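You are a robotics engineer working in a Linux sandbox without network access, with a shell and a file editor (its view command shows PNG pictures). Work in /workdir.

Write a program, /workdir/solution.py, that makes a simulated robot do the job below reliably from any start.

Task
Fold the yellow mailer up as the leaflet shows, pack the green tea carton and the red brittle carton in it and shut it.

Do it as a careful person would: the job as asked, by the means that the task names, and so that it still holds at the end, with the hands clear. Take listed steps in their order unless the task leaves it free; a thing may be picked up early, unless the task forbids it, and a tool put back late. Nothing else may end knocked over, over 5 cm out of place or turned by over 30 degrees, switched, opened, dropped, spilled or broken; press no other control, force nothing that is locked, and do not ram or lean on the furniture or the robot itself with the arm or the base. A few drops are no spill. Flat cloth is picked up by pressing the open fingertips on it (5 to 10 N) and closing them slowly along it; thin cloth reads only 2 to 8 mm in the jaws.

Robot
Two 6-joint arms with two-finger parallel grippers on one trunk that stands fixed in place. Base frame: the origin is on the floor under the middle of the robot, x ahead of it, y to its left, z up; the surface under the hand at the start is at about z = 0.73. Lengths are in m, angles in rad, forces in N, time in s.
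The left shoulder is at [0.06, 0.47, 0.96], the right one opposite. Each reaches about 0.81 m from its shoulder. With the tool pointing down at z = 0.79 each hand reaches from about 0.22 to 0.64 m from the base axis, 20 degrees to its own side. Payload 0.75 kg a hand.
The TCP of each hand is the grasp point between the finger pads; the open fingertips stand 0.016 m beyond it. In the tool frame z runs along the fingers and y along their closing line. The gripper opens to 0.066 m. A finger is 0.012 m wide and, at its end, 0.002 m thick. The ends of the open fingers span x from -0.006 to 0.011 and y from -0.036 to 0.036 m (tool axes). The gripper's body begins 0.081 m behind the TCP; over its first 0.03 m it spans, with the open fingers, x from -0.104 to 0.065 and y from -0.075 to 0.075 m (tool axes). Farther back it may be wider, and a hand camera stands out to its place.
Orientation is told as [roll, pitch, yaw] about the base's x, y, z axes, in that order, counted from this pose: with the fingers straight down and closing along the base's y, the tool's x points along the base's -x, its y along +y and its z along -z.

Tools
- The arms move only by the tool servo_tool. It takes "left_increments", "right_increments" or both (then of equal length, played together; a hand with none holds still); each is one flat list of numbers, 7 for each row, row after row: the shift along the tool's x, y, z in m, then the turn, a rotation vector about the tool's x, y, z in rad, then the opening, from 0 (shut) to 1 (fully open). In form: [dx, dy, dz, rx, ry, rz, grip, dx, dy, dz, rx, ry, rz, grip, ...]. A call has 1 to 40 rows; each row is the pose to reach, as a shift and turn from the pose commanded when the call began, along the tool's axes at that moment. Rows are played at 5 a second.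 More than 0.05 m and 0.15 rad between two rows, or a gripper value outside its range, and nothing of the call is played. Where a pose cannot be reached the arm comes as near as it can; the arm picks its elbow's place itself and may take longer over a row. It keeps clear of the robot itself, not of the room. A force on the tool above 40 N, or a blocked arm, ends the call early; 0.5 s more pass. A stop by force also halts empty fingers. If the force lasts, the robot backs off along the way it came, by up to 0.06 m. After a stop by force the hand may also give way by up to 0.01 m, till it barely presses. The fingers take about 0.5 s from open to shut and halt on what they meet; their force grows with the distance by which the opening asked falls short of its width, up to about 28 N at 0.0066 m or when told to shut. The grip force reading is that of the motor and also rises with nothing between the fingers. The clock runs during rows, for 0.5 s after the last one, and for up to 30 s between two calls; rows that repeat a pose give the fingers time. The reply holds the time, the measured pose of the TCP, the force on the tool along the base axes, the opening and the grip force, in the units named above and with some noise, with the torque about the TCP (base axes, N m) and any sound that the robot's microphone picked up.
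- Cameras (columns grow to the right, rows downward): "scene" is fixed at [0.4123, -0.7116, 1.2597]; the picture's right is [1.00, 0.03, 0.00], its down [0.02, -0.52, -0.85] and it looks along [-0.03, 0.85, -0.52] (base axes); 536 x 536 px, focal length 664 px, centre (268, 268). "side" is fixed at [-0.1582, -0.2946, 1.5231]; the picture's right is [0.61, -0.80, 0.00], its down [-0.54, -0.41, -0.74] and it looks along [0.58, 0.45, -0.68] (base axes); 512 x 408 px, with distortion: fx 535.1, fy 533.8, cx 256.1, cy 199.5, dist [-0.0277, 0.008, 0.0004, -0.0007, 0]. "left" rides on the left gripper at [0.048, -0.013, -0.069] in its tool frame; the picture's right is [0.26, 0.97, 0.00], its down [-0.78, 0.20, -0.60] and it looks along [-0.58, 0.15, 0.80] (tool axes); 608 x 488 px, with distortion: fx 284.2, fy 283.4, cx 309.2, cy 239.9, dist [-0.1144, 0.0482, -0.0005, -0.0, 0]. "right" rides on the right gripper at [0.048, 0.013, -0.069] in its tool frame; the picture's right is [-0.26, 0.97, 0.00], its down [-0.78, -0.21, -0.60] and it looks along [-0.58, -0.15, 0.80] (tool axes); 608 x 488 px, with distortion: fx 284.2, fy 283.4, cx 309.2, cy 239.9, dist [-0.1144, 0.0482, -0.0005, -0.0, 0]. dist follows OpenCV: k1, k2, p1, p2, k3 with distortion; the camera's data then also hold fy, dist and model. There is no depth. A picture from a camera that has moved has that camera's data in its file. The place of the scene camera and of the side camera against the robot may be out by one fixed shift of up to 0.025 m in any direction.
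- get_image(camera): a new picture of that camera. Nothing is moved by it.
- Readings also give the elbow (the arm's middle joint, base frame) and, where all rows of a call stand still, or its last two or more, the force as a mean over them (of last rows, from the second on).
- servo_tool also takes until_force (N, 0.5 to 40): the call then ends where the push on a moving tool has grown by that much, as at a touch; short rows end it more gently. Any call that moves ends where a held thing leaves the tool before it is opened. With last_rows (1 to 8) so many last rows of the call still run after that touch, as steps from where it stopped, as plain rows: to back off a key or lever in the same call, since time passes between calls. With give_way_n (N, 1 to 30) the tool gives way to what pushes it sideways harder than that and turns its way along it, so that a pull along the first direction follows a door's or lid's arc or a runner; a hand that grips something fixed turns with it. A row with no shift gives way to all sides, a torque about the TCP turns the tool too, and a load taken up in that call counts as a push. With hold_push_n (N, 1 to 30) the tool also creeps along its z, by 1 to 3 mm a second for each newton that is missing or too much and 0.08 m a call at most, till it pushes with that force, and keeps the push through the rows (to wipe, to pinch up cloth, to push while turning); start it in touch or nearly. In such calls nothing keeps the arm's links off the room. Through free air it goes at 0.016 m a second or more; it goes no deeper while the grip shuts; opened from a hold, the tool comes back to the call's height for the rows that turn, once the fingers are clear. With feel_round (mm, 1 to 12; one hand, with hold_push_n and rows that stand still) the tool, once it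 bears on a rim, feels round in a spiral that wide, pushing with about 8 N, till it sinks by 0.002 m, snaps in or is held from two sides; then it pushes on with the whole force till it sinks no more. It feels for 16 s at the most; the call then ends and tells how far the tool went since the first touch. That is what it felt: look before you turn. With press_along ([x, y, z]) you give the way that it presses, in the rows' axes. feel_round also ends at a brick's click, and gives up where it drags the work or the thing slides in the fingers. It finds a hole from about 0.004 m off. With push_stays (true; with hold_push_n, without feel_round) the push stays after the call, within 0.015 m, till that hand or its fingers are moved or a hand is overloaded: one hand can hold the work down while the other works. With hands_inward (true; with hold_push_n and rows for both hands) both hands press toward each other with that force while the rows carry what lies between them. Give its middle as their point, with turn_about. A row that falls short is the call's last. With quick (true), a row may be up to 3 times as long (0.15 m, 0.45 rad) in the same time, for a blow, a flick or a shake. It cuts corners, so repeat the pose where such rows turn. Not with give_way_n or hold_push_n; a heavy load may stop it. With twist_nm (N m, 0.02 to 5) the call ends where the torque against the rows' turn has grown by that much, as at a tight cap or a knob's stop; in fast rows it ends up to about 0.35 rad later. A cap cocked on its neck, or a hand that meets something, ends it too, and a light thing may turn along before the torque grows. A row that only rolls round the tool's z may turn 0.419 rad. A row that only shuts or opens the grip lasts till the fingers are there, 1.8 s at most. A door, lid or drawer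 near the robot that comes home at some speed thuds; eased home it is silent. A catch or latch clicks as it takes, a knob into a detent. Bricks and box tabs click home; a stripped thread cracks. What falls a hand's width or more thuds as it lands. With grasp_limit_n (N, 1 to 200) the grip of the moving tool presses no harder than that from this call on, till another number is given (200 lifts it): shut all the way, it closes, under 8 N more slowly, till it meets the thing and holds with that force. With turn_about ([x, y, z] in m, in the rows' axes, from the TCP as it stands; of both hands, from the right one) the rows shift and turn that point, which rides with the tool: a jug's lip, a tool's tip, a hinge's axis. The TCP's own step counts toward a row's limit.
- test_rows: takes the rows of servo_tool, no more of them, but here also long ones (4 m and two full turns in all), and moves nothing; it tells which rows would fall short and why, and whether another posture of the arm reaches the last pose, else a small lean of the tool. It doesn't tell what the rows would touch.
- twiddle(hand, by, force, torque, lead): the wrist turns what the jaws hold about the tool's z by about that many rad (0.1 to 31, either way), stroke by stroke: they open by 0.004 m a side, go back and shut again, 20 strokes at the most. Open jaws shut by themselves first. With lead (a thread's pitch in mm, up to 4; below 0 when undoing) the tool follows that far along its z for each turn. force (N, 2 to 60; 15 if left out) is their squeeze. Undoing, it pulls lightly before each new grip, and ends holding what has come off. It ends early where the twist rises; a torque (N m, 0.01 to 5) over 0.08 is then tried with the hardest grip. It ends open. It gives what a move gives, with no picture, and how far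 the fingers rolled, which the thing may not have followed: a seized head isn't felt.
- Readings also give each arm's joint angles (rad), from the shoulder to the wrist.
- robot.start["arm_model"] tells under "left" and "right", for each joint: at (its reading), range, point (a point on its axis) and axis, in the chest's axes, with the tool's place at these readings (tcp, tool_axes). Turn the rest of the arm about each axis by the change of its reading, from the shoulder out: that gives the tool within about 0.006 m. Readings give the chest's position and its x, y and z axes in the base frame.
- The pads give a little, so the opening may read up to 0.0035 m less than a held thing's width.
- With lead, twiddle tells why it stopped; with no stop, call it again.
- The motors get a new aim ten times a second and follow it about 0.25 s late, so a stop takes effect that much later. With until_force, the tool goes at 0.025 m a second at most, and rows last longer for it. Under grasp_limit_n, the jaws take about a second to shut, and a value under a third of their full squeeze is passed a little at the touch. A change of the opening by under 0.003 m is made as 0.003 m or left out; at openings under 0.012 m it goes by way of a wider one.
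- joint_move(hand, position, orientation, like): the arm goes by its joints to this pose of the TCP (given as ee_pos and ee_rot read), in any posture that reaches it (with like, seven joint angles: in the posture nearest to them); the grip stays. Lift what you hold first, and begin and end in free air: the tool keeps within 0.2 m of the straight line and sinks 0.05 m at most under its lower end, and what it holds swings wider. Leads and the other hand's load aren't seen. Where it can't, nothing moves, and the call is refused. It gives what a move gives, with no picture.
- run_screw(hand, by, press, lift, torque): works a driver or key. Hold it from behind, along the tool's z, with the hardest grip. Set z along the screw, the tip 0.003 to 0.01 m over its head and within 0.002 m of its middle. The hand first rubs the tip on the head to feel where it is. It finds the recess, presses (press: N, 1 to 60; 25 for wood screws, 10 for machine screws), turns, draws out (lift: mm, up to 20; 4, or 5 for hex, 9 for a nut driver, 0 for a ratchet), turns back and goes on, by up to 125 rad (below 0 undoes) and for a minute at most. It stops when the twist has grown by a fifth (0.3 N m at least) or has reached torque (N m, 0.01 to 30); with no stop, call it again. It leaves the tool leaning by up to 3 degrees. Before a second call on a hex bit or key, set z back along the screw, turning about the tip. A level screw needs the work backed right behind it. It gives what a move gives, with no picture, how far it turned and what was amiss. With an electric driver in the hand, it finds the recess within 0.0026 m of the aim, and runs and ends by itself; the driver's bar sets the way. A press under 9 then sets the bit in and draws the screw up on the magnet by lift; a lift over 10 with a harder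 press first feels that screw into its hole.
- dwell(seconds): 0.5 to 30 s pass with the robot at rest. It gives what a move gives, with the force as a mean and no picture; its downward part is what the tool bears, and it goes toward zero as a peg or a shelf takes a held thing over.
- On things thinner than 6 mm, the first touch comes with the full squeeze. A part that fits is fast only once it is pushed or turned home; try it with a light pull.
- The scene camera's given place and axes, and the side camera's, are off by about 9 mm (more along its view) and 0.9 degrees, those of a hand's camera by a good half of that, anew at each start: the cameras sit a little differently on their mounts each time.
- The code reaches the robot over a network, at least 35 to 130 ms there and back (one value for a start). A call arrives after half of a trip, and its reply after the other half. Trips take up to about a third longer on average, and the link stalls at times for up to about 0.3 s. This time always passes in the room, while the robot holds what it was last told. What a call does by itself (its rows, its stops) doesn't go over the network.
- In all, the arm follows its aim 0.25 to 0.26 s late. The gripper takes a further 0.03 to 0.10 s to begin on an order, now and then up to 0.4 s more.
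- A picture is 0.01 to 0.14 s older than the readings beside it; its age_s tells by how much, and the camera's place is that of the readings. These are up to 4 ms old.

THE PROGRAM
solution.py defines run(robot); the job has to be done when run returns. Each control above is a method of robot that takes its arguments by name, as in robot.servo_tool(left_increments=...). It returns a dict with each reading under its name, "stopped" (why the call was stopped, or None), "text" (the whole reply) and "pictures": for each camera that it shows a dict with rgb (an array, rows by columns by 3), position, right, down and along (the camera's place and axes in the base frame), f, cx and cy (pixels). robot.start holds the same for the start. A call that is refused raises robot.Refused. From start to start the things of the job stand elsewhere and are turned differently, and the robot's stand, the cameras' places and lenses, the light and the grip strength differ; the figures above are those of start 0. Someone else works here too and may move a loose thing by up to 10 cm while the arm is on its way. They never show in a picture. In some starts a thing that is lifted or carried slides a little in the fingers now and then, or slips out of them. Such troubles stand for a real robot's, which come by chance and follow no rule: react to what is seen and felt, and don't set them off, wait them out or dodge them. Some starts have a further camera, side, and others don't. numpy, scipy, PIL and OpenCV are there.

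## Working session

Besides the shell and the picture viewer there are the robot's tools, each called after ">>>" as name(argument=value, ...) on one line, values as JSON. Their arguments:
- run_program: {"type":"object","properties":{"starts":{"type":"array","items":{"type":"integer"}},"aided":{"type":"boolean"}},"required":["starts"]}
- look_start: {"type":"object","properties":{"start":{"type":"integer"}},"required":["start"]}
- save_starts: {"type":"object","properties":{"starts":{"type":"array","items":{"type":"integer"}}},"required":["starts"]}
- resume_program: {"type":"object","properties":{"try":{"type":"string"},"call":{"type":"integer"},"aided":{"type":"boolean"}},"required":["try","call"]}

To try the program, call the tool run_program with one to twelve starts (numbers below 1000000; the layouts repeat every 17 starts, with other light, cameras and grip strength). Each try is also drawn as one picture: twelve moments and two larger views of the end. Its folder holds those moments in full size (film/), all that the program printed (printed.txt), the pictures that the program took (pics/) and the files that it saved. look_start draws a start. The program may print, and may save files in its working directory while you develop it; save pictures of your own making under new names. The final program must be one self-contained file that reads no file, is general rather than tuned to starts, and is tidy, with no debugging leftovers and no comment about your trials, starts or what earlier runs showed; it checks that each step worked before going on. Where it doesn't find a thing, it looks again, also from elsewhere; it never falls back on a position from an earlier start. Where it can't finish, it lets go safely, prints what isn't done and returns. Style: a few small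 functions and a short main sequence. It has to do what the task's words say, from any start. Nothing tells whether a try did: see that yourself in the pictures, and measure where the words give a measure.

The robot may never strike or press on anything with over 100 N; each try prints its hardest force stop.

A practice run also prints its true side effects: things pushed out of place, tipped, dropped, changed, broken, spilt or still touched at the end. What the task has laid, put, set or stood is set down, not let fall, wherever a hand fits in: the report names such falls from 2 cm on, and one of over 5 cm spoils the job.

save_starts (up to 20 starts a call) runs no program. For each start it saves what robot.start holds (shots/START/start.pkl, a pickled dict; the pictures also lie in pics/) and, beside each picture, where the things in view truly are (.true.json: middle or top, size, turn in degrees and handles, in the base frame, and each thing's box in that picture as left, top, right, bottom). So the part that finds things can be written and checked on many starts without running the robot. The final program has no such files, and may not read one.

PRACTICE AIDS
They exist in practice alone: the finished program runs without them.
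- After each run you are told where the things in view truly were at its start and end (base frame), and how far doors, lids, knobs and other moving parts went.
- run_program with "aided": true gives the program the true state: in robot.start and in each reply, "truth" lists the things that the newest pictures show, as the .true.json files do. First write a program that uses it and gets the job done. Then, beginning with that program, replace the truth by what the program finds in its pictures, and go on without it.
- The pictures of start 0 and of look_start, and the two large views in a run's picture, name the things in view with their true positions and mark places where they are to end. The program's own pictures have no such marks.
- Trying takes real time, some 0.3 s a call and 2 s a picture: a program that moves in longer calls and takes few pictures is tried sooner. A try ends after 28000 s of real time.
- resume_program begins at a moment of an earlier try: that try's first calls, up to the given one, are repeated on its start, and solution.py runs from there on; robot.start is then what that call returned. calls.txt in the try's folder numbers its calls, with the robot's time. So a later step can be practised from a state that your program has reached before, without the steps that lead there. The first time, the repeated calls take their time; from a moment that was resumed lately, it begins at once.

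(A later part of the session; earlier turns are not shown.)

```bash
cd /workdir && cat p/c_see.py
```

```text
# ---------------------------------------------------------------- seeing the mailer

NAMES = list(PANELS)
Edges = namedtuple('Edges', 'panel points outward joins')
Fit = namedtuple('Fit', 'score share place angles cameras information')


def lineage(name):
    return lineage(PANELS[name].parent) + [name] if name else []


def sides_of(outline):
    """Start, end and outward normal of each side of an outline."""
    starts = np.array(outline, float)
    ends = np.roll(starts, -1, axis=0)
    turning = np.sign(np.sum(starts[:, 0] * ends[:, 1] - starts[:, 1] * ends[:, 0]))
    return starts, ends, unit(ends - starts)[:, ::-1] * (turning, -turning)


def make_edges(spacing=4):
    """Points along the panels' outlines and the floor's slots, with the panel that each is joined to."""
    slots = [[(a * 18, b * 84.3), (a * 41.3, b * 84.3), (a * 41.3, b * 89.2), (a * 18, b * 89.2)]
             for a in (1, -1) for b in (1, -1)]
    loops = [(index, panel.outline, 1) for index, panel in enumerate(PANELS.values())] + [(0, slot, -1) for slot in slots]
    found = []
    for index, outline, sign in loops:
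        for start, end, normal in zip(*sides_of(outline)):
            count = int(np.linalg.norm(end - start) / spacing)
            for point in start + np.outer((np.arange(count) + 0.5) / max(count, 1), end - start):
                beyond = [other for other, panel in enumerate(PANELS.values())
                          if cv2.pointPolygonTest(np.float32(panel.outline), tuple(point + 0.7 * normal), False) > 0]
                joins = -2 if sign < 0 else beyond[0] if beyond else -1
                found.append((index, np.r_[point, BOARD / 2] / 1000, np.r_[sign * normal, 0], joins))
    return Edges(*map(np.array, zip(*found)))


EDGES = make_edges()
HULLS = [sides_of(cv2.convexHull(np.float32(panel.outline))[:, 0] / 1000) for panel in PANELS.values()]
HANGS_ON = np.array([[crease in lineage(name) for crease in CREASES] for name in NAMES])


def first_hit(frames, eye, points):
    """Along the ray to each point: how far behind the point the first panel lies, and which it is."""
    parts = np.full((len(NAMES), len(points)), np.inf)
    for name, frame in frames.items():
        index = NAMES.index(name)
        starts, _, normals = HULLS[index]
        origin, rays = apply(inv(frame), eye), (points - eye) @ frame[:3, :3]
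        part = (BOARD / 2000 - origin[2]) / (rays[:, 2] + 1e-12)
        spots = origin[:2] + part[:, None] * rays[:, :2]
        inside = (spots @ normals.T < np.sum(starts * normals, axis=1)).all(axis=1) & (part > 0)
        parts[index, inside] = part[inside]
    behind = (parts.min(axis=0) - 1) * np.linalg.norm(points - eye, axis=1)
    return behind, np.where(np.isfinite(behind), parts.argmin(axis=0), -3)


def disc(radius):
    return cv2.getStructuringElement(cv2.MORPH_ELLIPSE, (2 * radius + 1, 2 * radius + 1))


class View:
    """A picture, what its pixels show, the pose of its camera and the doubt in that pose."""

    def __init__(self, picture, frame, doubt):
        self.frame, self.doubt = frame, np.repeat(doubt, 3)
        self.focal = np.array([picture['f'], picture.get('fy', picture['f'])])
        self.centre, self.distortion = np.array([picture['cx'], picture['cy']]), picture.get('dist', [0] * 5)
        rgb = np.float32(picture['rgb'])
        smooth = cv2.GaussianBlur(rgb, (0, 0), 1.2)
        self.red, self.green, self.blue = np.moveaxis(smooth / (smooth.sum(axis=2, keepdims=True) + 12), 2, 0)
        self.yellow = (self.green - self.blue > 0.17) & (self.red > self.green - 0.06)
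        grey = np.uint8((np.abs(self.red - self.blue) < 0.11) & (np.abs(self.red - self.green) < 0.1))
        self.hidden = cv2.dilate(cv2.morphologyEx(grey, cv2.MORPH_OPEN, disc(5)), disc(4)) > 0
        self.votes = np.float32(2 * self.yellow - 1) * ~self.hidden
        yellowness = cv2.GaussianBlur(rgb[..., 1] - rgb[..., 2], (0, 0), 0.8)
        weight = cv2.dilate(np.uint8(self.yellow), disc(2)) * ~self.hidden / (cv2.dilate(yellowness, disc(3)).clip(0) + 15)
        self.slopes = np.dstack([cv2.Sobel(yellowness, -1, *way) / 4 * weight for way in ((1, 0), (0, 1))])

    def project(self, points, frame=None):
        """Pixels of points in the base frame; far outside the picture for those not ahead of the camera."""
        local = apply(inv(self.frame if frame is None else frame), points)
        flat = local[..., :2] / np.maximum(local[..., 2:], 1e-4)
        square = np.sum(flat ** 2, axis=-1, keepdims=True).clip(0, 4)
        k1, k2, p1, p2, _ = self.distortion
        flat = flat * (1 + k1 * square + k2 * square ** 2 + 2 * flat.clip(-2, 2) @ [[p2], [p1]]) + square * [p2, p1]
        return (flat * self.focal + self.centre).clip(-9000, 9000)

    def sample(self, image, pixels, outside=0):
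        pixels = np.float32(pixels)
        return cv2.remap(np.float32(image) if image.dtype == bool else image, pixels.reshape(-1, *pixels.shape[-2:]),
                         None, cv2.INTER_LINEAR, borderValue=outside).reshape(*pixels.shape[:-1], *image.shape[2:])

    def cover(self, frames, camera):
        """The yellow area that the panels cover in the picture, less the other area (square cm)."""
        mask = np.zeros(self.votes.shape, np.uint8)
        for name, frame in frames.items():
            rim = EDGES.points[(EDGES.panel == NAMES.index(name)) & (EDGES.joins != -2)]
            cv2.fillPoly(mask, [np.int32(self.project(apply(frame, rim), camera).round())], 1)
        return self.votes[mask > 0].sum() * (100 * np.linalg.norm(frames['floor'][:3, 3] - camera[:3, 3]) / self.focal[0]) ** 2

    def outline(self, frames, camera):
        """The mailer's edges that the camera should show: panel, place, outward direction and more."""
        eye = camera[:3, 3]
        edges = Edges(*(column[np.isin(EDGES.panel, [NAMES.index(name) for name in frames])] for column in EDGES))
        every = np.array([frames.get(name, np.zeros((4, 4))) for name in NAMES])
        stack = every[edges.panel]
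        points = np.einsum('nij,nj->ni', stack[:, :3, :3], edges.points) + stack[:, :3, 3]
        outward, faces = np.einsum('nij,nj->ni', stack[:, :3, :3], edges.outward), stack[:, :3, 2]
        rays, along = unit(points - eye), np.cross(faces, outward)
        across, facing = unit(np.cross(along, rays)), np.sum(faces * rays, axis=1)
        across *= np.sign(np.sum(across * outward, axis=1))[:, None]
        behind, met = first_hit(frames, eye, points + 0.0035 * across)
        crease = edges.joins >= 0
        shown = (first_hit(frames, eye, points - 0.0015 * outward)[0] > -0.002) & (np.abs(facing) > 0.1)
        shown &= (edges.joins == -2) | (behind > 0.003)
        shown &= ~crease | (facing * np.sum(every[edges.joins, :3, 2] * rays, axis=1) < 0)
        points = points + BOARD / 2000 * np.where(crease[:, None], across, -np.sign(facing)[:, None] * faces)
        either = (met >= 0) & (edges.joins != -2) & (crease | (np.sum(outward * rays, axis=1) > -0.2))
        shown &= self.sample(self.hidden, self.project(points, camera), 1) < 0.1
        return [column[shown] for column in (edges.panel, points, across, along, either)]

    def match(self, frames, camera, reach):
        """Seeks each edge within reach (m) in the picture.

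        Gives the panels, the points, how the pixel miss changes as a point moves, the miss, the pixels
        per metre, each edge's weight and how clearly it was found.
        """
        panels, points, across, along, either = self.outline(frames, camera)
        if not len(points):
            return panels, points, points, *np.zeros((4, 0))
        pixels = self.project(points, camera)
        change = np.stack([self.project(points + step, camera) - pixels for step in np.eye(3) * 1e-4], axis=2) / 1e-4
        tangent = np.einsum('nij,nj->ni', change, along)
        normal = unit(tangent)[:, ::-1] * (1, -1)
        scale = np.einsum('ni,nij,nj->n', normal, change, across)
        normal, scale = normal * np.sign(scale)[:, None], np.abs(scale)
        window = np.clip(reach * scale, 1.5, 45)[:, None]
        steps = np.arange(-1.3 * window.max() - 1, 1.3 * window.max() + 1, 0.6)
        slopes = self.sample(self.slopes, pixels[:, None] + steps[:, None] * normal[:, None])
        drop = -np.sum(slopes * normal[:, None], axis=2)
        drop = np.where(either[:, None], np.abs(drop), drop.clip(0)) * (drop / (np.linalg.norm(slopes, axis=2) + 1e-6)) ** 6
        peaks = (drop >= np.roll(drop, 1, axis=1)) & (drop >= np.roll(drop, -1, axis=1))
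        clear = peaks * np.clip((drop - 0.03) / np.where(either, 0.08, 0.2)[:, None], 0, 1) * np.exp(-(steps / window) ** 2)
        best, rows = (clear * (1 + drop)).argmax(axis=1).clip(1, len(steps) - 2), np.arange(len(points))
        before, peak, after = (drop[rows, best + side] for side in (-1, 0, 1))
        miss = steps[best] + 0.3 * np.clip((before - after) / np.minimum(before - 2 * peak + after, -1e-6), -1, 1)
        weight = np.minimum(1, np.linalg.norm(tangent, axis=1) * 0.004 / 6)
        return panels, points, np.einsum('ni,nij->nj', normal, change), miss, scale, weight, clear[rows, best]


def rate(views, cameras, frames, reach):
    """How well the pictures bear out the mailer's edges, and the share of them that is found."""
    matches = [view.match(frames, camera, reach) for view, camera in zip(views, cameras)]
    found, sought = sum(match[5] @ match[6] for match in matches), sum(match[5].sum() for match in matches)
    return found - 0.3 * sought, found / (sought + 5)


def fit(views, place, angles, doubt, reaches, unknown=()):
    """Fits the mailer's place, its creases and the cameras' poses to the edges in the views.

    The doubt is that of the place (6 numbers) and of the creases; panels on unknown creases are left out.
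    """
    spread = np.concatenate([doubt] + [view.doubt for view in views])
    state, first = np.zeros(len(spread)), len(doubt)

    def model():
        bent = {name: angles[name] + np.degrees(change) for name, change in zip(CREASES, state[6:])}
        frames = panel_frames(moved(place, state[:6]), bent)
        cameras = [moved(view.frame, change) for view, change in zip(views, state[first:].reshape(-1, 6))]
        return bent, frames, {name: frames[name] for name in NAMES if not set(lineage(name)) & set(unknown)}, cameras
    for reach in reaches:
        _, frames, known, cameras = model()
        hinges = np.array([apply(frames[name], np.r_[PANELS[name].hinge, BOARD / 2] / 1000) for name in CREASES])
        axes = np.array([frames[name][:3, :3] @ PANELS[name].axis for name in CREASES])
        blocks = []
        for index, (view, camera) in enumerate(zip(views, cameras)):
            panels, points, sense, miss, scale, weight, clear = view.match(known, camera, reach)
            rows = np.zeros((len(points), len(state)))
            rows[:, :6] = np.c_[sense, np.cross(points - frames['floor'][:3, 3], sense)]
            rows[:, 6:first] = np.einsum('ni,nci->nc', sense, np.cross(axes, points[:, None] - hinges)) * HANGS_ON[panels]
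            rows[:, first + 6 * index:][:, :6] = -np.c_[sense, np.cross(points - camera[:3, 3], sense)]
            noise = np.hypot(0.4, scale * reach / 4)
            blocks.append((rows / noise[:, None], miss / noise, weight * np.sqrt(clear) / 3))
        rows, misses, weights = (np.concatenate(column) for column in zip(*blocks))
        change = np.zeros(len(state))
        for _ in range(6):
            weighted = rows.T * weights / (1 + (misses - rows @ change) ** 2)
            information = weighted @ rows + np.diag(spread ** -2.)
            change = np.linalg.solve(information, weighted @ misses - state / spread ** 2)
        state += change
    bent, frames, known, cameras = model()
    score, share = rate(views, cameras, known, 0.002)
    return Fit(score - np.sum((state / spread) ** 2) / 2, share, frames['floor'], bent, cameras, information)


def seek(views, angles):
    """The place on the table at which the mailer, folded as it is, covers the most yellow."""
    lattice = np.mgrid[-117:290:18, -225:226:18].reshape(2, -1).T
    points = []
    for name, frame in panel_frames(np.eye(4), angles).items():
        starts, _, normals = HULLS[NAMES.index(name)]
        inside = (lattice / 1000 @ normals.T < np.sum(starts * normals, axis=1)).all(axis=1)
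        points += list(apply(frame, np.pad(lattice[inside] / 1000, ((0, 0), (0, 1)))))
    best = (0, 0.36, 0.14, 0)
    for shifts, turns in ((np.linspace(-0.18, 0.18, 19), np.arange(-90, 91, 10)), (np.linspace(-0.02, 0.02, 9), np.arange(-10, 11, 2))):
        spots = np.array([(best[1] + x, best[2] + y, 0) for x in shifts for y in shifts])
        found = []
        for degrees in best[3] + turns:
            spread = spots[:, None] + apply(on_table(0, 0, degrees), points)
            cover = sum(view.sample(view.votes, view.project(spread)).mean(axis=1) for view in views)
            found.append((cover.max(), *spots[cover.argmax(), :2], degrees))
        best = max(found)
    check(best[0] > 0.1, 'the mailer is not in sight')
    return on_table(*best[1:])


# ---------------------------------------------------------------- seeing the table and the cartons

GRID_STEP = 0.003
GRID = np.mgrid[0.1:0.85:GRID_STEP, -0.35:0.75:GRID_STEP].transpose(1, 2, 0)
Carton = namedtuple('Carton', 'name side size')
RED = Carton('red brittle carton', 'right', np.array([0.110, 0.042, 0.017]))
GREEN = Carton('green tea carton', 'left', np.array([0.105, 0.044, 0.019]))


def from_above(view, mask, height=0.):
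    """A mask of the picture, laid out over the grid at a height above the table."""
    return view.sample(mask, view.project(np.dstack([GRID, np.full(GRID.shape[:2], TABLE + height)]))) > 0.5


def carton_mask(view, carton):
    if carton is RED:
        mask = view.red - 2 * view.green + view.blue > 0.24
    else:
        mask = (view.green - view.red > 0.13) & (view.green > view.blue - 0.02)
    return cv2.morphologyEx(np.uint8(mask), cv2.MORPH_OPEN, disc(1))


def carton_corners(carton, place):
    return apply(place, np.mgrid[-0.5:1, -0.5:1, 0:2].reshape(3, -1).T * carton.size)


def fit_carton(view, carton, mask, place):
    """Fits the carton's silhouette to the patch of its colour. Gives the mean miss (m) and the place."""
    corners = view.project(carton_corners(carton, place))
    near = cv2.fillConvexPoly(np.zeros_like(mask), cv2.convexHull(np.int32(corners)), 1)
    count, labels = cv2.connectedComponents(mask)
    pixels = np.argwhere(np.isin(labels, np.unique(labels[(near & mask) > 0])))[:, ::-1]
    if len(pixels) < 40:
        return np.inf, place
    ways = np.array([(np.cos(turn), np.sin(turn)) for turn in np.linspace(0, 2 * np.pi, 48, endpoint=False)])
    outermost = pixels[(pixels @ ways.T).argmax(axis=0)]
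    cut_off = view.sample(view.hidden, outermost + 3 * ways, 1) > 0.5
    scale = view.focal[0] / np.linalg.norm(place[:3, 3] - view.frame[:3, 3])

    def misses(change):
        model = view.project(carton_corners(carton, moved(place, np.r_[change[:2], 0, 0, 0, change[2]])))
        miss = (np.sum(outermost * ways, axis=1) + 0.5 - (model @ ways.T).max(axis=0)) / scale
        return np.where(cut_off, miss.clip(0), miss)
    change = least_squares(misses, np.zeros(3), x_scale=(1, 1, 20), loss='soft_l1', f_scale=0.001).x
    miss = np.abs(misses(change)).mean() + 0.006 * cut_off.mean() + 0.7 / scale
    return miss, moved(place, np.r_[change[:2], 0, 0, 0, change[2]])


def find_carton(views, carton, height=0.):
    """The carton's place (the middle of its underside) if it lies flat at this height, else None."""
    found = [(0.008, None)]
    for view in views:
        mask = carton_mask(view, carton)
        plan = cv2.morphologyEx(np.uint8(from_above(view, mask > 0, height + carton.size[2] / 2)), cv2.MORPH_CLOSE, disc(3))
        for contour in cv2.findContours(plan, cv2.RETR_EXTERNAL, cv2.CHAIN_APPROX_SIMPLE)[0]:
            middle, (width, length), degrees = cv2.minAreaRect(contour[..., ::-1].copy())
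            if 0.06 < max(width, length) * GRID_STEP < 0.17 and 0.025 < min(width, length) * GRID_STEP < 0.1:
                start = on_table(*GRID[0, 0] + np.array(middle) * GRID_STEP, degrees + 90 * (length > width))
                found.append(fit_carton(view, carton, mask, pose((0, 0, height)) @ start))
    return min(found, key=lambda candidate: candidate[0])[1]
```

```bash
cd /workdir && cat p/d_cell.py p/e_moves.py
```

```text
# ---------------------------------------------------------------- the cell

class Cell:
    """The robot and what is known of the mailer."""

    def __init__(self, robot):
        self.robot, self.reply = robot, robot.start
        self.arms = {side: Arm(robot.start, side) for side in SIDES}
        self.place, self.angles, self.clicks = None, dict.fromkeys(CREASES, 0.), 0
        self.fixed = {name: camera_pose(picture) for name, picture in robot.start['pictures'].items() if name not in SIDES}

    def view(self, camera, doubt=(0.002, 0.005)):
        picture = self.robot.get_image(camera=camera)['pictures'][camera]
        frame = self.fixed[camera] if camera in self.fixed else self.arms[camera].where() @ self.arms[camera].mount
        return View(picture, frame, doubt)

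    def frames(self, **changes):
        return panel_frames(self.place, {**self.angles, **changes})

    def move(self, carrying=False, options=None, **keys):
        """Takes one hand or both through their keys."""
        routes = {side: self.arms[side].route(way) for side, way in keys.items()}
        while any(routes.values()):
            count = min(40, max(map(len, routes.values())))
            rows = {side: (route + route[-1:] * count)[:count] for side, route in routes.items() if route}
            numbers = {side + '_increments': self.arms[side].increments(rows[side]) for side in rows}
            self.reply = self.robot.servo_tool(**numbers, **(options or {}))
            for arm in self.arms.values():
                arm.read(self.reply)
            self.clicks += self.reply['text'].count('click')
            stop = self.reply['stopped'] or ('a pose is out of reach' if 'out of reach' in self.reply['text'] else None)
            if stop:
                for arm in self.arms.values():
                    arm.restart()
                check('left the tool' in stop and not carrying, stop)
                count = int(re.search(r'row (\d+)', self.reply['text']).group(1))
            routes = {side: routes[side][count:] for side in rows}
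            if stop:
                routes = {side: self.arms[side].rejoin(route or rows[side][-1:]) for side, route in routes.items()}


# ---------------------------------------------------------------- calibration

FLAT = dict.fromkeys(CREASES, 0.)
RIGID = np.full(6 + len(CREASES), 1e-6)
NARROWING = (0.02, 0.014, 0.01, 0.006, 0.004, 0.0025, 0.0015, 0.0015)
CALIBRATION_POSES = (((0.02, 0.14, 0.19), -80, 25, 180), ((0, 0.13, 0.09), -90, 35, 115), ((0.04, 0.14, 0.08), -85, 45, -130),
                     ((-0.01, 0.15, 0.11), -140, 20, -155), ((0.06, 0.14, 0.07), -100, 62, -100), ((0.02, 0.15, 0.11), -75, 18, 140))
Sighting = namedtuple('Sighting', 'side joints camera weights')


def place_camera(view, place, search):
    """The pose of a view's camera in the frame of the flat blank, and the weights of its errors."""
    starts = [place] + ([seek([view], FLAT)] if search else [])
    best = max((fit([view], start, FLAT, RIGID, NARROWING) for start in starts), key=lambda found: found.score)
    check(best.score > 15 and best.share > 0.5, 'the flat mailer is not seen clearly')
    spread = np.linalg.inv(best.information[-6:, -6:]) + np.diag(np.repeat([0.0004, 0.002], 3) ** 2)
    return inv(best.place) @ best.cameras[0], np.linalg.cholesky(np.linalg.inv(spread)).T


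def adjust_arms(cell, sightings, place):
    """Finds the joint offsets, the camera mounts and the blank's place that explain the sightings."""
    spread = np.r_[np.tile([.015, .015, .015, .05, .04, .05, .004, .004, .009, .008, .008, .008], 2), .03, .03, .05]

    def misses(scaled):
        values = scaled * spread
        for arm, own in zip(cell.arms.values(), values[:24].reshape(2, 12)):
            arm.offsets, arm.mount = own[:6], arm.stated_mount @ pose(own[6:9], exp(own[9:]))
        cell.place = moved(place, np.r_[values[24:26], 0, 0, 0, values[26]])
        return np.concatenate([scaled] + [
            weights @ gap(cell.arms[side].forward(joints + cell.arms[side].offsets) @ cell.arms[side].mount, cell.place @ camera)
            for side, joints, camera, weights in sightings])
    before = {side: arm.offsets for side, arm in cell.arms.items()}
    left_over = misses(least_squares(misses, np.zeros(len(spread)), loss='soft_l1', f_scale=2).x)[len(spread):]
    for side, arm in cell.arms.items():
        arm.goal = arm.goal + arm.offsets - before[side]
    return np.sqrt(np.mean(left_over.reshape(-1, 6) ** 2, axis=1))


def calibrate(cell):
    """Looks at the flat blank from several poses to learn where the hands and the cameras truly are."""
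    place = cell.place = seek([cell.view(camera) for camera in (*cell.fixed, *SIDES)], FLAT)
    middle = pose([np.clip(place[0, 3], 0.32, 0.36), np.clip(place[1, 3], 0.08, 0.13), TABLE])
    sightings = []
    for number, (tip, *posture) in enumerate(CALIBRATION_POSES):
        cell.move(**{side: [key(side, middle, np.array(tip) * 1000, *posture, grip=1, step=None)] for side in SIDES})
        for side, arm in cell.arms.items():
            view = cell.view(side, (0.012, 0.05) if number < 2 else (0.005, 0.02))
            with suppress(Trouble):
                sightings.append(Sighting(side, arm.joints, *place_camera(view, cell.place, number < 2)))
        misfit = adjust_arms(cell, sightings, place); note('misfit', misfit.round(1))
    for side in SIDES:
        agreeing = sum(sighting.side == side and miss < 3 for sighting, miss in zip(sightings, misfit))
        check(agreeing >= 5, f'the views from the {side} hand do not agree')
    for name in list(cell.fixed):
        try:
            cell.fixed[name] = cell.place @ place_camera(cell.view(name, (0.015, 0.015)), cell.place, True)[0]
        except Trouble:
            del cell.fixed[name]; note('dropped', name)


# ---------------------------------------------------------------- keeping track of the mailer

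def support(views, found, angles):
    """How well edges and outlines in the views agree with the mailer at these angles."""
    frames = panel_frames(found.place, angles)
    return rate(views, found.cameras, frames, 0.004)[0] + sum(view.cover(frames, camera) for view, camera in zip(views, found.cameras)) / 2


def recognise(views, place, angles, loose):
    """Fits the mailer to the views; the loose creases may have any angle."""
    doubt = np.r_[0.02, 0.02, 0.0005, 0.003, 0.003, 0.1, np.radians([1 + min(5, abs(angles[name]) / 3) for name in CREASES])]
    found = fit(views, place, angles, doubt, NARROWING, loose)
    if found.share < 0.6:
        other = fit(views, seek(views, angles), angles, doubt, NARROWING, loose)
        found = max(found, other, key=lambda one: one.score)
    if not loose:
        return found
    bent = dict(found.angles)
    for crease in loose:
        def merit(degrees):
            return support(views, found, {**bent, crease: degrees}) - abs(degrees - angles[crease]) / 20
        bent[crease] = max(range(-20, 91, 5), key=merit)
        doubt[6 + CREASES.index(crease)] = 0.1
    return fit(views, found.place, bent, doubt, NARROWING[3:])


def survey(cell, side, *loose):
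    """Looks where the mailer is, as this side's hand sees it above all, and how its creases are bent."""
    views = [cell.view(side, (0.001, 0.004)), cell.view(OTHER[side], (0.0025, 0.006))]
    views += [cell.view(name, (0.003, 0.001)) for name in cell.fixed]
    found = recognise(views, cell.place, cell.angles, loose); logged(cell, views, loose, found)
    check(found.score > 15, 'the mailer is not seen clearly')
    cell.place, cell.angles = on_table(*found.place[:2, 3], heading(found.place)), found.angles


def lies_at(cell, target, slack):
    """Whether no corner of the mailer's floor is more than about the slack (m) from its place at the target."""
    miss = np.abs(gap(cell.place, target))
    return miss[:2].max() < slack and miss[5] < 6 * slack


# ---------------------------------------------------------------- moving the hands and the mailer

UP = np.array([0., 0., 1.])
LIGHT, GENTLE, FIRM = ({'grasp_limit_n': force} for force in (4, 7, 200))


def swung(panel, point, angles):
    """Where a point of the flat blank (mm) lies in the mailer's frame at these crease angles."""
    return apply(panel_frames(np.eye(4), angles)[panel], np.array(point) / 1000) * 1000


def backed(held, distance):
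    """A key, drawn back along the fingers (mm)."""
    return held._replace(pose=held.pose @ pose((0, 0, -distance / 1000)))


def shifted(cell, side, shift, step=30):
    """A key that shifts a hand (mm, along the base axes) and eases its push."""
    arm = cell.arms[side]
    return Key(pose(np.array(shift) / 1000) @ arm.forward(arm.goal), arm.grip, np.zeros(3), step / 1000)


def away(cell, side, distance=100):
    """Keys that ease a hand's push and draw it straight back along its fingers."""
    here = shifted(cell, side, (0, 0, 0))
    return [here, backed(here, distance)]


def beside(cell, side, spin=180, y=180):
    return key(side, cell.place, (0, y, 130), -90, 40, spin, step=None)


def aloft(cell, side):
    """A key high beside the mailer, from which the hand's camera sees it."""
    return key(side, cell.place, (-10, 190, 170), -85, 32, 180, 1, step=None)


def press(cell, side, x, y, toward, lean, spin, grip=0., force=22):
    """Keys that hold the blank down with the fingertips."""
    def at(height, **more):
        return key(side, cell.place, (x, y + (height - BOARD) * np.tan(np.radians(lean)) / 2, height), toward, lean, spin, grip, **more)
    return [at(90, step=None), at(12, step=30), at(BOARD, step=5), at(BOARD, push=-UP * force)]


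def drag(cell, target):
    """Slides the blank over the table under the fingertips of both hands."""
    here = cell.place

    def tip(side, place, height):
        spots = [np.array([x, SIDES[side] * y, height]) / 1000 for x, y in ((0, 130), (85, 120), (185, 115))]
        clear = [spot for spot in spots if apply(here, spot)[0] > max(0.275, here[0, 3] - 0.045)]
        return apply(place, (clear or spots[-1:])[0])

    def at(side, place, height, push=(0, 0, 0), step=12):
        return key(side, pose(tip(side, place, height)), (0, 0, 0), -90, 25 if side == 'left' else 42, 180, push=push, step=step)
    cell.move(**{side: [at(side, here, 90, step=None)] for side in SIDES})
    ways = {side: [at(side, here, 14, step=38), at(side, here, BOARD, step=4), at(side, here, BOARD, -UP * 7)] for side in SIDES}
    for side, way in ways.items():
        shift = (tip(side, target, 0) - tip(side, here, 0)) * (1, SIDES[side], 1)
        pull = 2.5 * shift / max(np.linalg.norm(shift), 0.01) - UP * 7
        way += [at(side, moved(here, part * gap(target, here)), BOARD, pull, 30) for part in np.linspace(0, 1, 13)[1:]]
        way += [way[-1], at(side, target, BOARD, -UP * 4), at(side, target, BOARD), at(side, target, 90, step=30)]
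    cell.move(**ways)
    cell.place = target
    survey(cell, 'left')


def bring(cell, target, slack=0.008):
    """Drags the blank until it lies at the target."""
    for _ in range(4):
        if not lies_at(cell, target, slack):
            drag(cell, target)
    check(lies_at(cell, target, slack), 'the mailer does not slide into place')


def pinch_front_wall(cell, side, height=0., grip=0., force=12., **more):
    return key(side, cell.place, (-56.5, 42, 42 + height), -90, 32, -90, grip, push=-UP * force, **more)


def hold_box(cell, side, target, slack):
    """Pinches the front wall, slides the mailer to the target if need be, and holds it down there."""
    way = [pinch_front_wall(cell, side, 60, 0.7, 0, step=None), pinch_front_wall(cell, side, 0, 0.7, 0, step=20)]
    cell.move(options=FIRM, **{side: way + [pinch_front_wall(cell, side, 0, grip, 0) for grip in (0.3, 0, 0, 0)]}); say(cell, 'pinch', side)
    check(0.0008 < cell.arms[side].width < 0.007, 'the front wall is not in the fingers')
    if not lies_at(cell, target, slack):
        cell.place = target
    cell.move(**{side: [pinch_front_wall(cell, side, force=0), pinch_front_wall(cell, side)]})


def leave_front_wall(cell, side):
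    return [pinch_front_wall(cell, side, 0, grip, 0) for grip in (0, 0.3, 0.6, 0.6)] + [pinch_front_wall(cell, side, 60, 0.6, 0, step=25)]


def slide_box(cell, target, slack):
    """Slides the folded box to the target by its front wall."""
    for _ in range(2):
        if not lies_at(cell, target, slack):
            hold_box(cell, 'left', target, 0)
            cell.move(left=leave_front_wall(cell, 'left') + [beside(cell, 'left')])
            survey(cell, 'left')
    check(lies_at(cell, target, 2 * slack), 'the box does not slide into place')
```

```bash
cd /workdir && cat p/f_fold.py
```

```text
# ---------------------------------------------------------------- folding: the front and back walls

FOLDING_PLACE = on_table(0.377, 0.12, 0)


def pry_wing(cell, force, angle=48):
    """Bends the flat left wing up by pushing on its cut edge with one fingertip, along the wing."""
    out, edge = np.array([0., 1., 0.]), np.array([187., 138., 0.])

    def at(tip, push=(0, 0, 0), step=5, lean=4):
        return key('left', cell.place, tip, -90, lean, 180, 1, 1, push, step)

    def arc(degrees, share=1., beyond=1, step=5):
        along = out * np.cos(np.radians(degrees)) + UP * np.sin(np.radians(degrees))
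        return at(edge - out * 56 + along * (56 + beyond), -along * force * share, step, np.interp(degrees, (0, 50), (4, 12)))
    cell.move(left=[at(edge + out * 12 + UP * 70, step=None)])
    survey(cell, 'left')
    way = [at(edge + out * 12 + UP * 4, step=20), at(edge + out * 5, step=3), at(edge + out, -out * 2 - UP, 2), at(edge + out, -out * force - UP)]
    cell.move(left=way + [arc(degrees) for degrees in range(0, angle + 1, 4)]); say(cell, 'pried', 'left')
    cell.move(left=[arc(angle, 0.5), arc(angle, 0), arc(angle, 0, 30, 15)])
    survey(cell, 'left', 'left lid wing')


def swing_lid(cell, angle=100):
    """Gets a finger under the bent wing and swings the lid up, with the back wall."""
    def at(wall, y, lean, z=0., lid=None, step=14):
        angles = {'back wall': wall, 'lid': min(10, wall / 4) if lid is None else lid}
        frame = cell.place @ pose(swung('lid', (160, y, z), angles) / 1000) @ about((0, -1, 0), min(1.2 * wall, 78))
        return key('left', frame, (0, 0, 0), -95, lean, 180, 1, 1, step=step)
    way = [at(0, 175, 55, 50, step=None), at(0, 152, 55, 3), at(0, 104, 55, 2.5, step=8), at(10, 92, 62, step=8), at(22, 80, 74), at(38, 70, 86)]
    cell.move(left=way + [at(wall, 70, 88) for wall in np.linspace(38, angle, 8)[1:]] + [at(angle, 70, 88)] * 20); say(cell, 'swung', 'left')
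    way = [at(wall, 70, 88, -10, 0, 25) for wall in np.linspace(angle, angle / 2, 4)]
    cell.move(left=way + [at(angle / 2, 175, 88, -15, 0, step=30)])
    survey(cell, 'left', 'back wall', 'left lid wing')


def lift_lid(cell):
    """Lifts the lid off the table, so that there is room for the blank farther out and a way to take hold of it."""
    if cell.angles['back wall'] > 38:
        return
    far = apply(cell.place, EDGES.points)[:, 0].max()
    bring(cell, on_table(np.clip(far - 0.29, 0.31, 0.33), 0.12, 0))
    if cell.angles['left lid wing'] < 8:
        cell.move(right=press(cell, 'right', 180, 115, -60, 38, 90)); say(cell, 'hold', 'right')
        for force in (8, 11, 14):
            if cell.angles['left lid wing'] < 8:
                pry_wing(cell, force)
        check(cell.angles['left lid wing'] >= 8, 'the wing does not come off the table')
        cell.move(right=away(cell, 'right', 60))
    cell.move(right=press(cell, 'right', -22, 75, -80, 45, -90)); say(cell, 'hold', 'right')
    swing_lid(cell)
    check(cell.angles['back wall'] > 38, 'the lid has not come up')
    cell.move(right=away(cell, 'right', 120))


def crease_front_wall(cell, tilt=45, twist=25):
    """Holds the flat front wall down and lifts the rest by the left wing, so that the wall's crease takes a set.

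    The wing, which was bent to get under the lid, is bent back meanwhile.
    """
    def at(tilt, wing, grip=0., y=100, step=14):
        frames = panel_frames(about((0, -1, 0), tilt, (*PANELS['front wall'].hinge, 0)), {**cell.angles, 'left lid wing': wing})
        return key('left', cell.place @ frames['left lid wing'], (178, y, BOARD / 2), -97, 90, 180, grip, step=step)
    now = cell.angles['left lid wing']
    cell.move(right=press(cell, 'right', -84, 60, -88, 45, -90, force=20))
    way = [beside(cell, 'left'), at(0, now, 1, 165, None), at(0, now, 1, step=20)] + [at(0, now, grip) for grip in (0.6, 0.3, 0, 0, 0)]
    way += [at(part * tilt, now * (1 - part)) for part in np.linspace(0, 1, 8)[1:]] + [at(tilt, -twist / 2)] + [at(tilt, -twist)] * 8
    cell.move(left=way); say(cell, 'tilted', 'left')
    way = [at(part * tilt, 0, step=22) for part in np.linspace(1, 0, 5)] + [at(0, 0, grip) for grip in (0.4, 0.8, 0.8)]
    cell.move(left=way + [at(0, 0, 0.8, 165, 25), beside(cell, 'left')])
    cell.move(right=away(cell, 'right'))
    cell.angles.update({'left lid wing': 0, 'front wall': 13})


def push_front_wall(cell, angle):
    """Gets a finger under the front wall and folds it far over, so that it springs back to upright."""
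    slope = np.array([np.sin(np.radians(16.5)), 0, -np.cos(np.radians(16.5))])

    def at(wall, shift=(0, 0, 0), force=0., step=12):
        hinge, along = np.array([-56.5, -15, 1]), np.array([-np.cos(np.radians(wall)), 0, np.sin(np.radians(wall))])
        tip = hinge + along * 64.5 + np.interp(wall, (50, 74), (9, 17)) * (slope if wall < 74 else -along) + shift
        frame = cell.place @ pose(tip / 1000) @ about((-1, 0, 0), np.interp(wall, (60, 110), (0, 15)))
        return key('left', frame, (0, 0, 0), 0, 12, 180, 1, 1, -along * force, step)
    now = min(74, cell.angles['front wall'])
    way = [at(now, (-14, 0, 30), step=20), at(now, (-12, 0, 0)), at(now, step=4)]
    way += [at(wall, force=np.interp(wall, (40, 60), (3, 0)), step=7) for wall in np.linspace(now, 74, 9)]
    cell.move(left=way + [at(wall) for wall in np.linspace(74, angle, 7)[1:]] + [at(angle)] * 25); say(cell, 'over', 'left')
    cell.move(left=[at(wall, step=20) for wall in np.linspace(angle, 74, 5)] + [at(74, (-5, 0, 55), step=25)])
    cell.angles.update({'front wall': 86, 'left front ear': -15, 'right front ear': -15})
    survey(cell, 'left', 'front wall')


def raise_front_wall(cell):
    bring(cell, on_table(0.388, 0.12, 0))
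    if cell.angles['front wall'] < 7:
        crease_front_wall(cell)
    cell.move(left=[key('left', cell.place, (-120, 25, 100), 0, 4, 180, 1, 1, step=None)])
    survey(cell, 'left', 'front wall', 'left lid wing')
    check(cell.angles['front wall'] >= 7, 'the front wall does not come off the table')
    cell.move(right=press(cell, 'right', 28, 75, -95, 47, -90)); say(cell, 'hold', 'right')
    push_front_wall(cell, 156)
    if 7 < cell.angles['front wall'] < 84.5:
        push_front_wall(cell, 161)
    check(cell.angles['front wall'] > 81, 'the front wall does not stand')
    cell.move(right=away(cell, 'right', 120))


def raise_back_wall(cell, angle=156):
    """Folds the back wall far over from behind, so that it springs back to nearly upright."""
    def at(wall, clear=2., y=68, step=14):
        tip = swung('back wall', (np.interp(wall, (90, 130), (144, 112)), y, -clear), {'back wall': wall})
        toward, lean = np.interp(wall, (60, 100), (-100, -117)), np.interp(wall, (100, 160), (82, 48))
        return key('left', cell.place, tip, toward, lean, -108, step=step)
    bring(cell, FOLDING_PLACE, 0.01)
    now = cell.angles['back wall']
    cell.move(right=press(cell, 'right', 5, 170, -90, 45, -90, 1)); say(cell, 'hold', 'right')
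    way = [beside(cell, 'left', -140), at(now + 10, 30, 200, None), at(now, 18, 170, 30), at(now, 14, step=20)]
    cell.move(left=way + [at(wall) for wall in np.linspace(now, angle, 12)] + [at(angle)] * 25); say(cell, 'over', 'left')
    cell.move(left=[at(wall, step=22) for wall in np.linspace(angle, angle / 2, 6)] + [at(angle / 2, 12, 180, 30), beside(cell, 'left')])
    survey(cell, 'left', 'back wall')
    check(cell.angles['back wall'] > 68, 'the back wall does not stand')
    cell.move(right=away(cell, 'right'))


# ---------------------------------------------------------------- folding: the sides

def push_ear(cell, side, end):
    """Folds an ear far in, so that it springs back to square."""
    wall, ear = end + ' wall', f'left {end} ear'
    sign, height, lean, spin, swerve, angle = (1, 12, 53, 180, 14, 155) if end == 'back' else (-1, 22, 54, -110, 5, 158)

    def at(turn, z=0., step=10, shift=(0, 0, 0)):
        tip = swung(ear, (sign * (56.5 + height), 132, z), {wall: cell.angles[wall], ear: turn})
        return key(side, cell.place, tip + shift, -90 + sign * np.interp(turn, (60, 150), (0, swerve)), lean, spin, step=step)
    now = cell.angles[f'{side} {end} ear']
    way = [at(now, -18, None, (0, 60, 70)), at(now, -18, 30, (0, 25, 0)), at(now, -18, 15)]
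    way += [at(turn, np.interp(turn, (0, 90, 150), (-6, -1, -4))) for turn in np.linspace(now, angle, 11)[1:]]
    cell.move(**{side: way + way[-1:] * 20}); say(cell, 'ear over', side)
    cell.move(**{side: [at(turn, -3, 18) for turn in np.linspace(angle, angle / 2, 5)] + [at(angle / 2, -3, 35, (0, 90, 60))]})
    cell.angles[f'{side} {end} ear'] = 88


def fold_ears(cell, side):
    for _ in range(3):
        open_ears = [end for end in ('back', 'front') if cell.angles[f'{side} {end} ear'] < 68]
        if not open_ears:
            return
        for end in open_ears:
            push_ear(cell, side, end)
        survey(cell, side, f'{side} back ear', f'{side} front ear')
    raise Trouble(f'the {side} ears do not stay in')


def on_inner_wall(outer, roll, reach, z=0.):
    """A place on the inner wall, with the outer wall raised and the inner wall rolled by these angles."""
    angles = {'left outer wall': outer, 'left wall top': roll / 2, 'left inner wall': roll / 2}
    return swung('left inner wall', (0, 165 + reach, z), angles)


def raise_side(cell, side):
    """The hand on the front wall tips the blank onto a finger of the other, which then raises the side."""
    other, sign = OTHER[side], SIDES[side]

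    def at(tip, step=14):
        return key(side, cell.place, tip + np.array([-12, 0, 0]), -90, 50, 180, 1, 1, step=step)

    def holding(degrees, aside, force=0):
        held = pinch_front_wall(cell, other, force=force)
        change = pose((0, -sign * aside / 1000, degrees / 1000)) @ about((sign, 0, 0), degrees, (0, -sign * 93, 0))
        return held._replace(pose=cell.place @ change @ inv(cell.place) @ held.pose, step=0.007)
    cell.move(**{other: [holding(0, 0), holding(6, 0), holding(6, 40)], side: [at((0, 208, 70), None)]})
    cell.move(**{side: [at((0, 208, 4)), at((0, 192, 4), 10)]}); say(cell, 'lifted', side)
    cell.move(**{other: [holding(6, 0), holding(0, 0), holding(0, 0, 12)]}); say(cell, 'down', side)
    way = [at(on_inner_wall(outer, np.interp(outer, (0, 90), (10, 30)), 24)) for outer in np.linspace(0, 90, 10)]
    cell.move(**{side: way + [at(on_inner_wall(92, 45, 22))] * 15}); say(cell, 'up', side)
    rest = on_inner_wall(45, 15, 22, -12)
    cell.move(**{side: [at(on_inner_wall(70, 30, 22), 20), at(rest, 20), at(rest + (0, 75, 25), 25)]})
    cell.angles.update({f'{side} outer wall': 48, f'{side} wall top': 7, f'{side} inner wall': 3})
    survey(cell, side, f'{side} outer wall')
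    check(cell.angles[f'{side} outer wall'] > 30, f'the {side} side has not come up')


def pinch_back_wall(cell, wall, back=0., grip=0., force=0., **more):
    frame = cell.place @ about((0, -1, 0), wall - 90, (56.5, 0, BOARD / 2))
    return backed(key('right', frame, (56.5, 74, 49), -90, 68, -90, grip, push=-UP * force, **more), back)


def hold_back_wall(cell):
    """The right hand pinches the back wall past its flat ear and holds it upright."""
    cell.move(right=leave_front_wall(cell, 'right') + [beside(cell, 'right', -90)])
    survey(cell, 'right', 'back wall')
    now = cell.angles['back wall']
    way = [pinch_back_wall(cell, now, 85, 0.8, step=None), pinch_back_wall(cell, now, 0, 0.8, step=20)]
    way += [pinch_back_wall(cell, now, 0, grip) for grip in (0.4, 0, 0, 0)]
    cell.move(right=way + [pinch_back_wall(cell, wall) for wall in np.linspace(now, 87, 4)] + [pinch_back_wall(cell, 87, force=12)]); say(cell, 'back held', 'right')
    check(0.0008 < cell.arms['right'].width < 0.007, 'the back wall is not in the fingers')
    cell.angles['back wall'] = 87


def leave_back_wall(cell):
    return [pinch_back_wall(cell, 86, 0, grip) for grip in (0, 0.3, 0.7, 0.7)] + [pinch_back_wall(cell, 86, 85, 0.7, step=25)]


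def over_side(cell, side, y, z, grip=1., spin=180, **more):
    """A key from above with the inner fingertip at a place across the middle of a side."""
    frame = cell.place @ pose(np.array([2, SIDES[side] * y, z]) / 1000) @ about((0, -1, 0), 26)
    return key(side, frame, (0, 0, 0), -90, 0, spin, grip, -1, **{'step': 9, **more})


def roll_side(cell, side):
    """Rolls the raised side over the ears with one finger, backs it with the other and works its tabs into the slots."""
    def astride(grip, z=12, **more):
        return over_side(cell, side, 95 - max(66 * grip, 5), z, grip, **more)
    way = [over_side(cell, side, y, z, step=step) for y, z, step in ((205, 130, None), (215, 55, 25), (150, 68, 14), (100, 82, 12), (78, 88, 9))]
    for turn in np.linspace(50, 158, 12):
        _, y, z = on_inner_wall(90, turn, np.interp(turn, (50, 90, 140, 158), (32, 50, 54, 61)), -1)
        way.append(over_side(cell, side, y, z, min(1, (np.interp(turn, (95, 125), (120, 97)) - y) / 66)))
    cell.clicks = 0
    cell.move(**{side: way + [astride(grip) for grip in (0.42, 0.35, 0.28)]})
    for _ in range(6):
        if cell.clicks < 2:
            cell.move(options=FIRM, **{side: [astride(grip) for grip in (0.2, 0.1, 0, 0, 0)]}); say(cell, 'squeeze', side)
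            cell.move(options=LIGHT, **{side: [astride(0)] * 3})
            cell.move(**{side: [astride(0, push=-UP * force) for force in (8, 14, 20, 20, 10, 0)]}); say(cell, 'slid', side)
    cell.move(options=FIRM, **{side: [astride(grip) for grip in (0.25, 0.4, 0.4)] + [astride(0.4, 85, step=20)]}); say(cell, 'out', side)
    check(cell.clicks, f'the {side} tabs have not clicked home')
    cell.angles.update({f'{side} {name}': 90 for name in ('outer wall', 'wall top', 'inner wall', 'front ear', 'back ear')})


def seat_side(cell, side):
    """Presses the top of a rolled side down level."""
    def at(z, **more):
        return over_side(cell, side, 87, z, 0, -90, **more)
    cell.move(**{side: [at(85), at(72), at(67, step=4)] + [at(67, push=-UP * 20)] * 3 + [at(67), at(125, step=20)]}); say(cell, 'seated', side)


def fold_side(cell, side):
    other = OTHER[side]
    hold_box(cell, other, FOLDING_PLACE, 0.014)
    if cell.angles[f'{side} outer wall'] < 30:
        fold_ears(cell, side)
        raise_side(cell, side)
    if side == 'left':
        hold_back_wall(cell)
    roll_side(cell, side)
    cell.move(**{other: (leave_back_wall(cell) if side == 'left' else leave_front_wall(cell, other)) + [beside(cell, other)]})
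    seat_side(cell, side)
    cell.move(**{side: [beside(cell, side)]})
    survey(cell, other, f'{side} outer wall')
    check(cell.angles[f'{side} outer wall'] > 78, f'the {side} side has sprung open')
```

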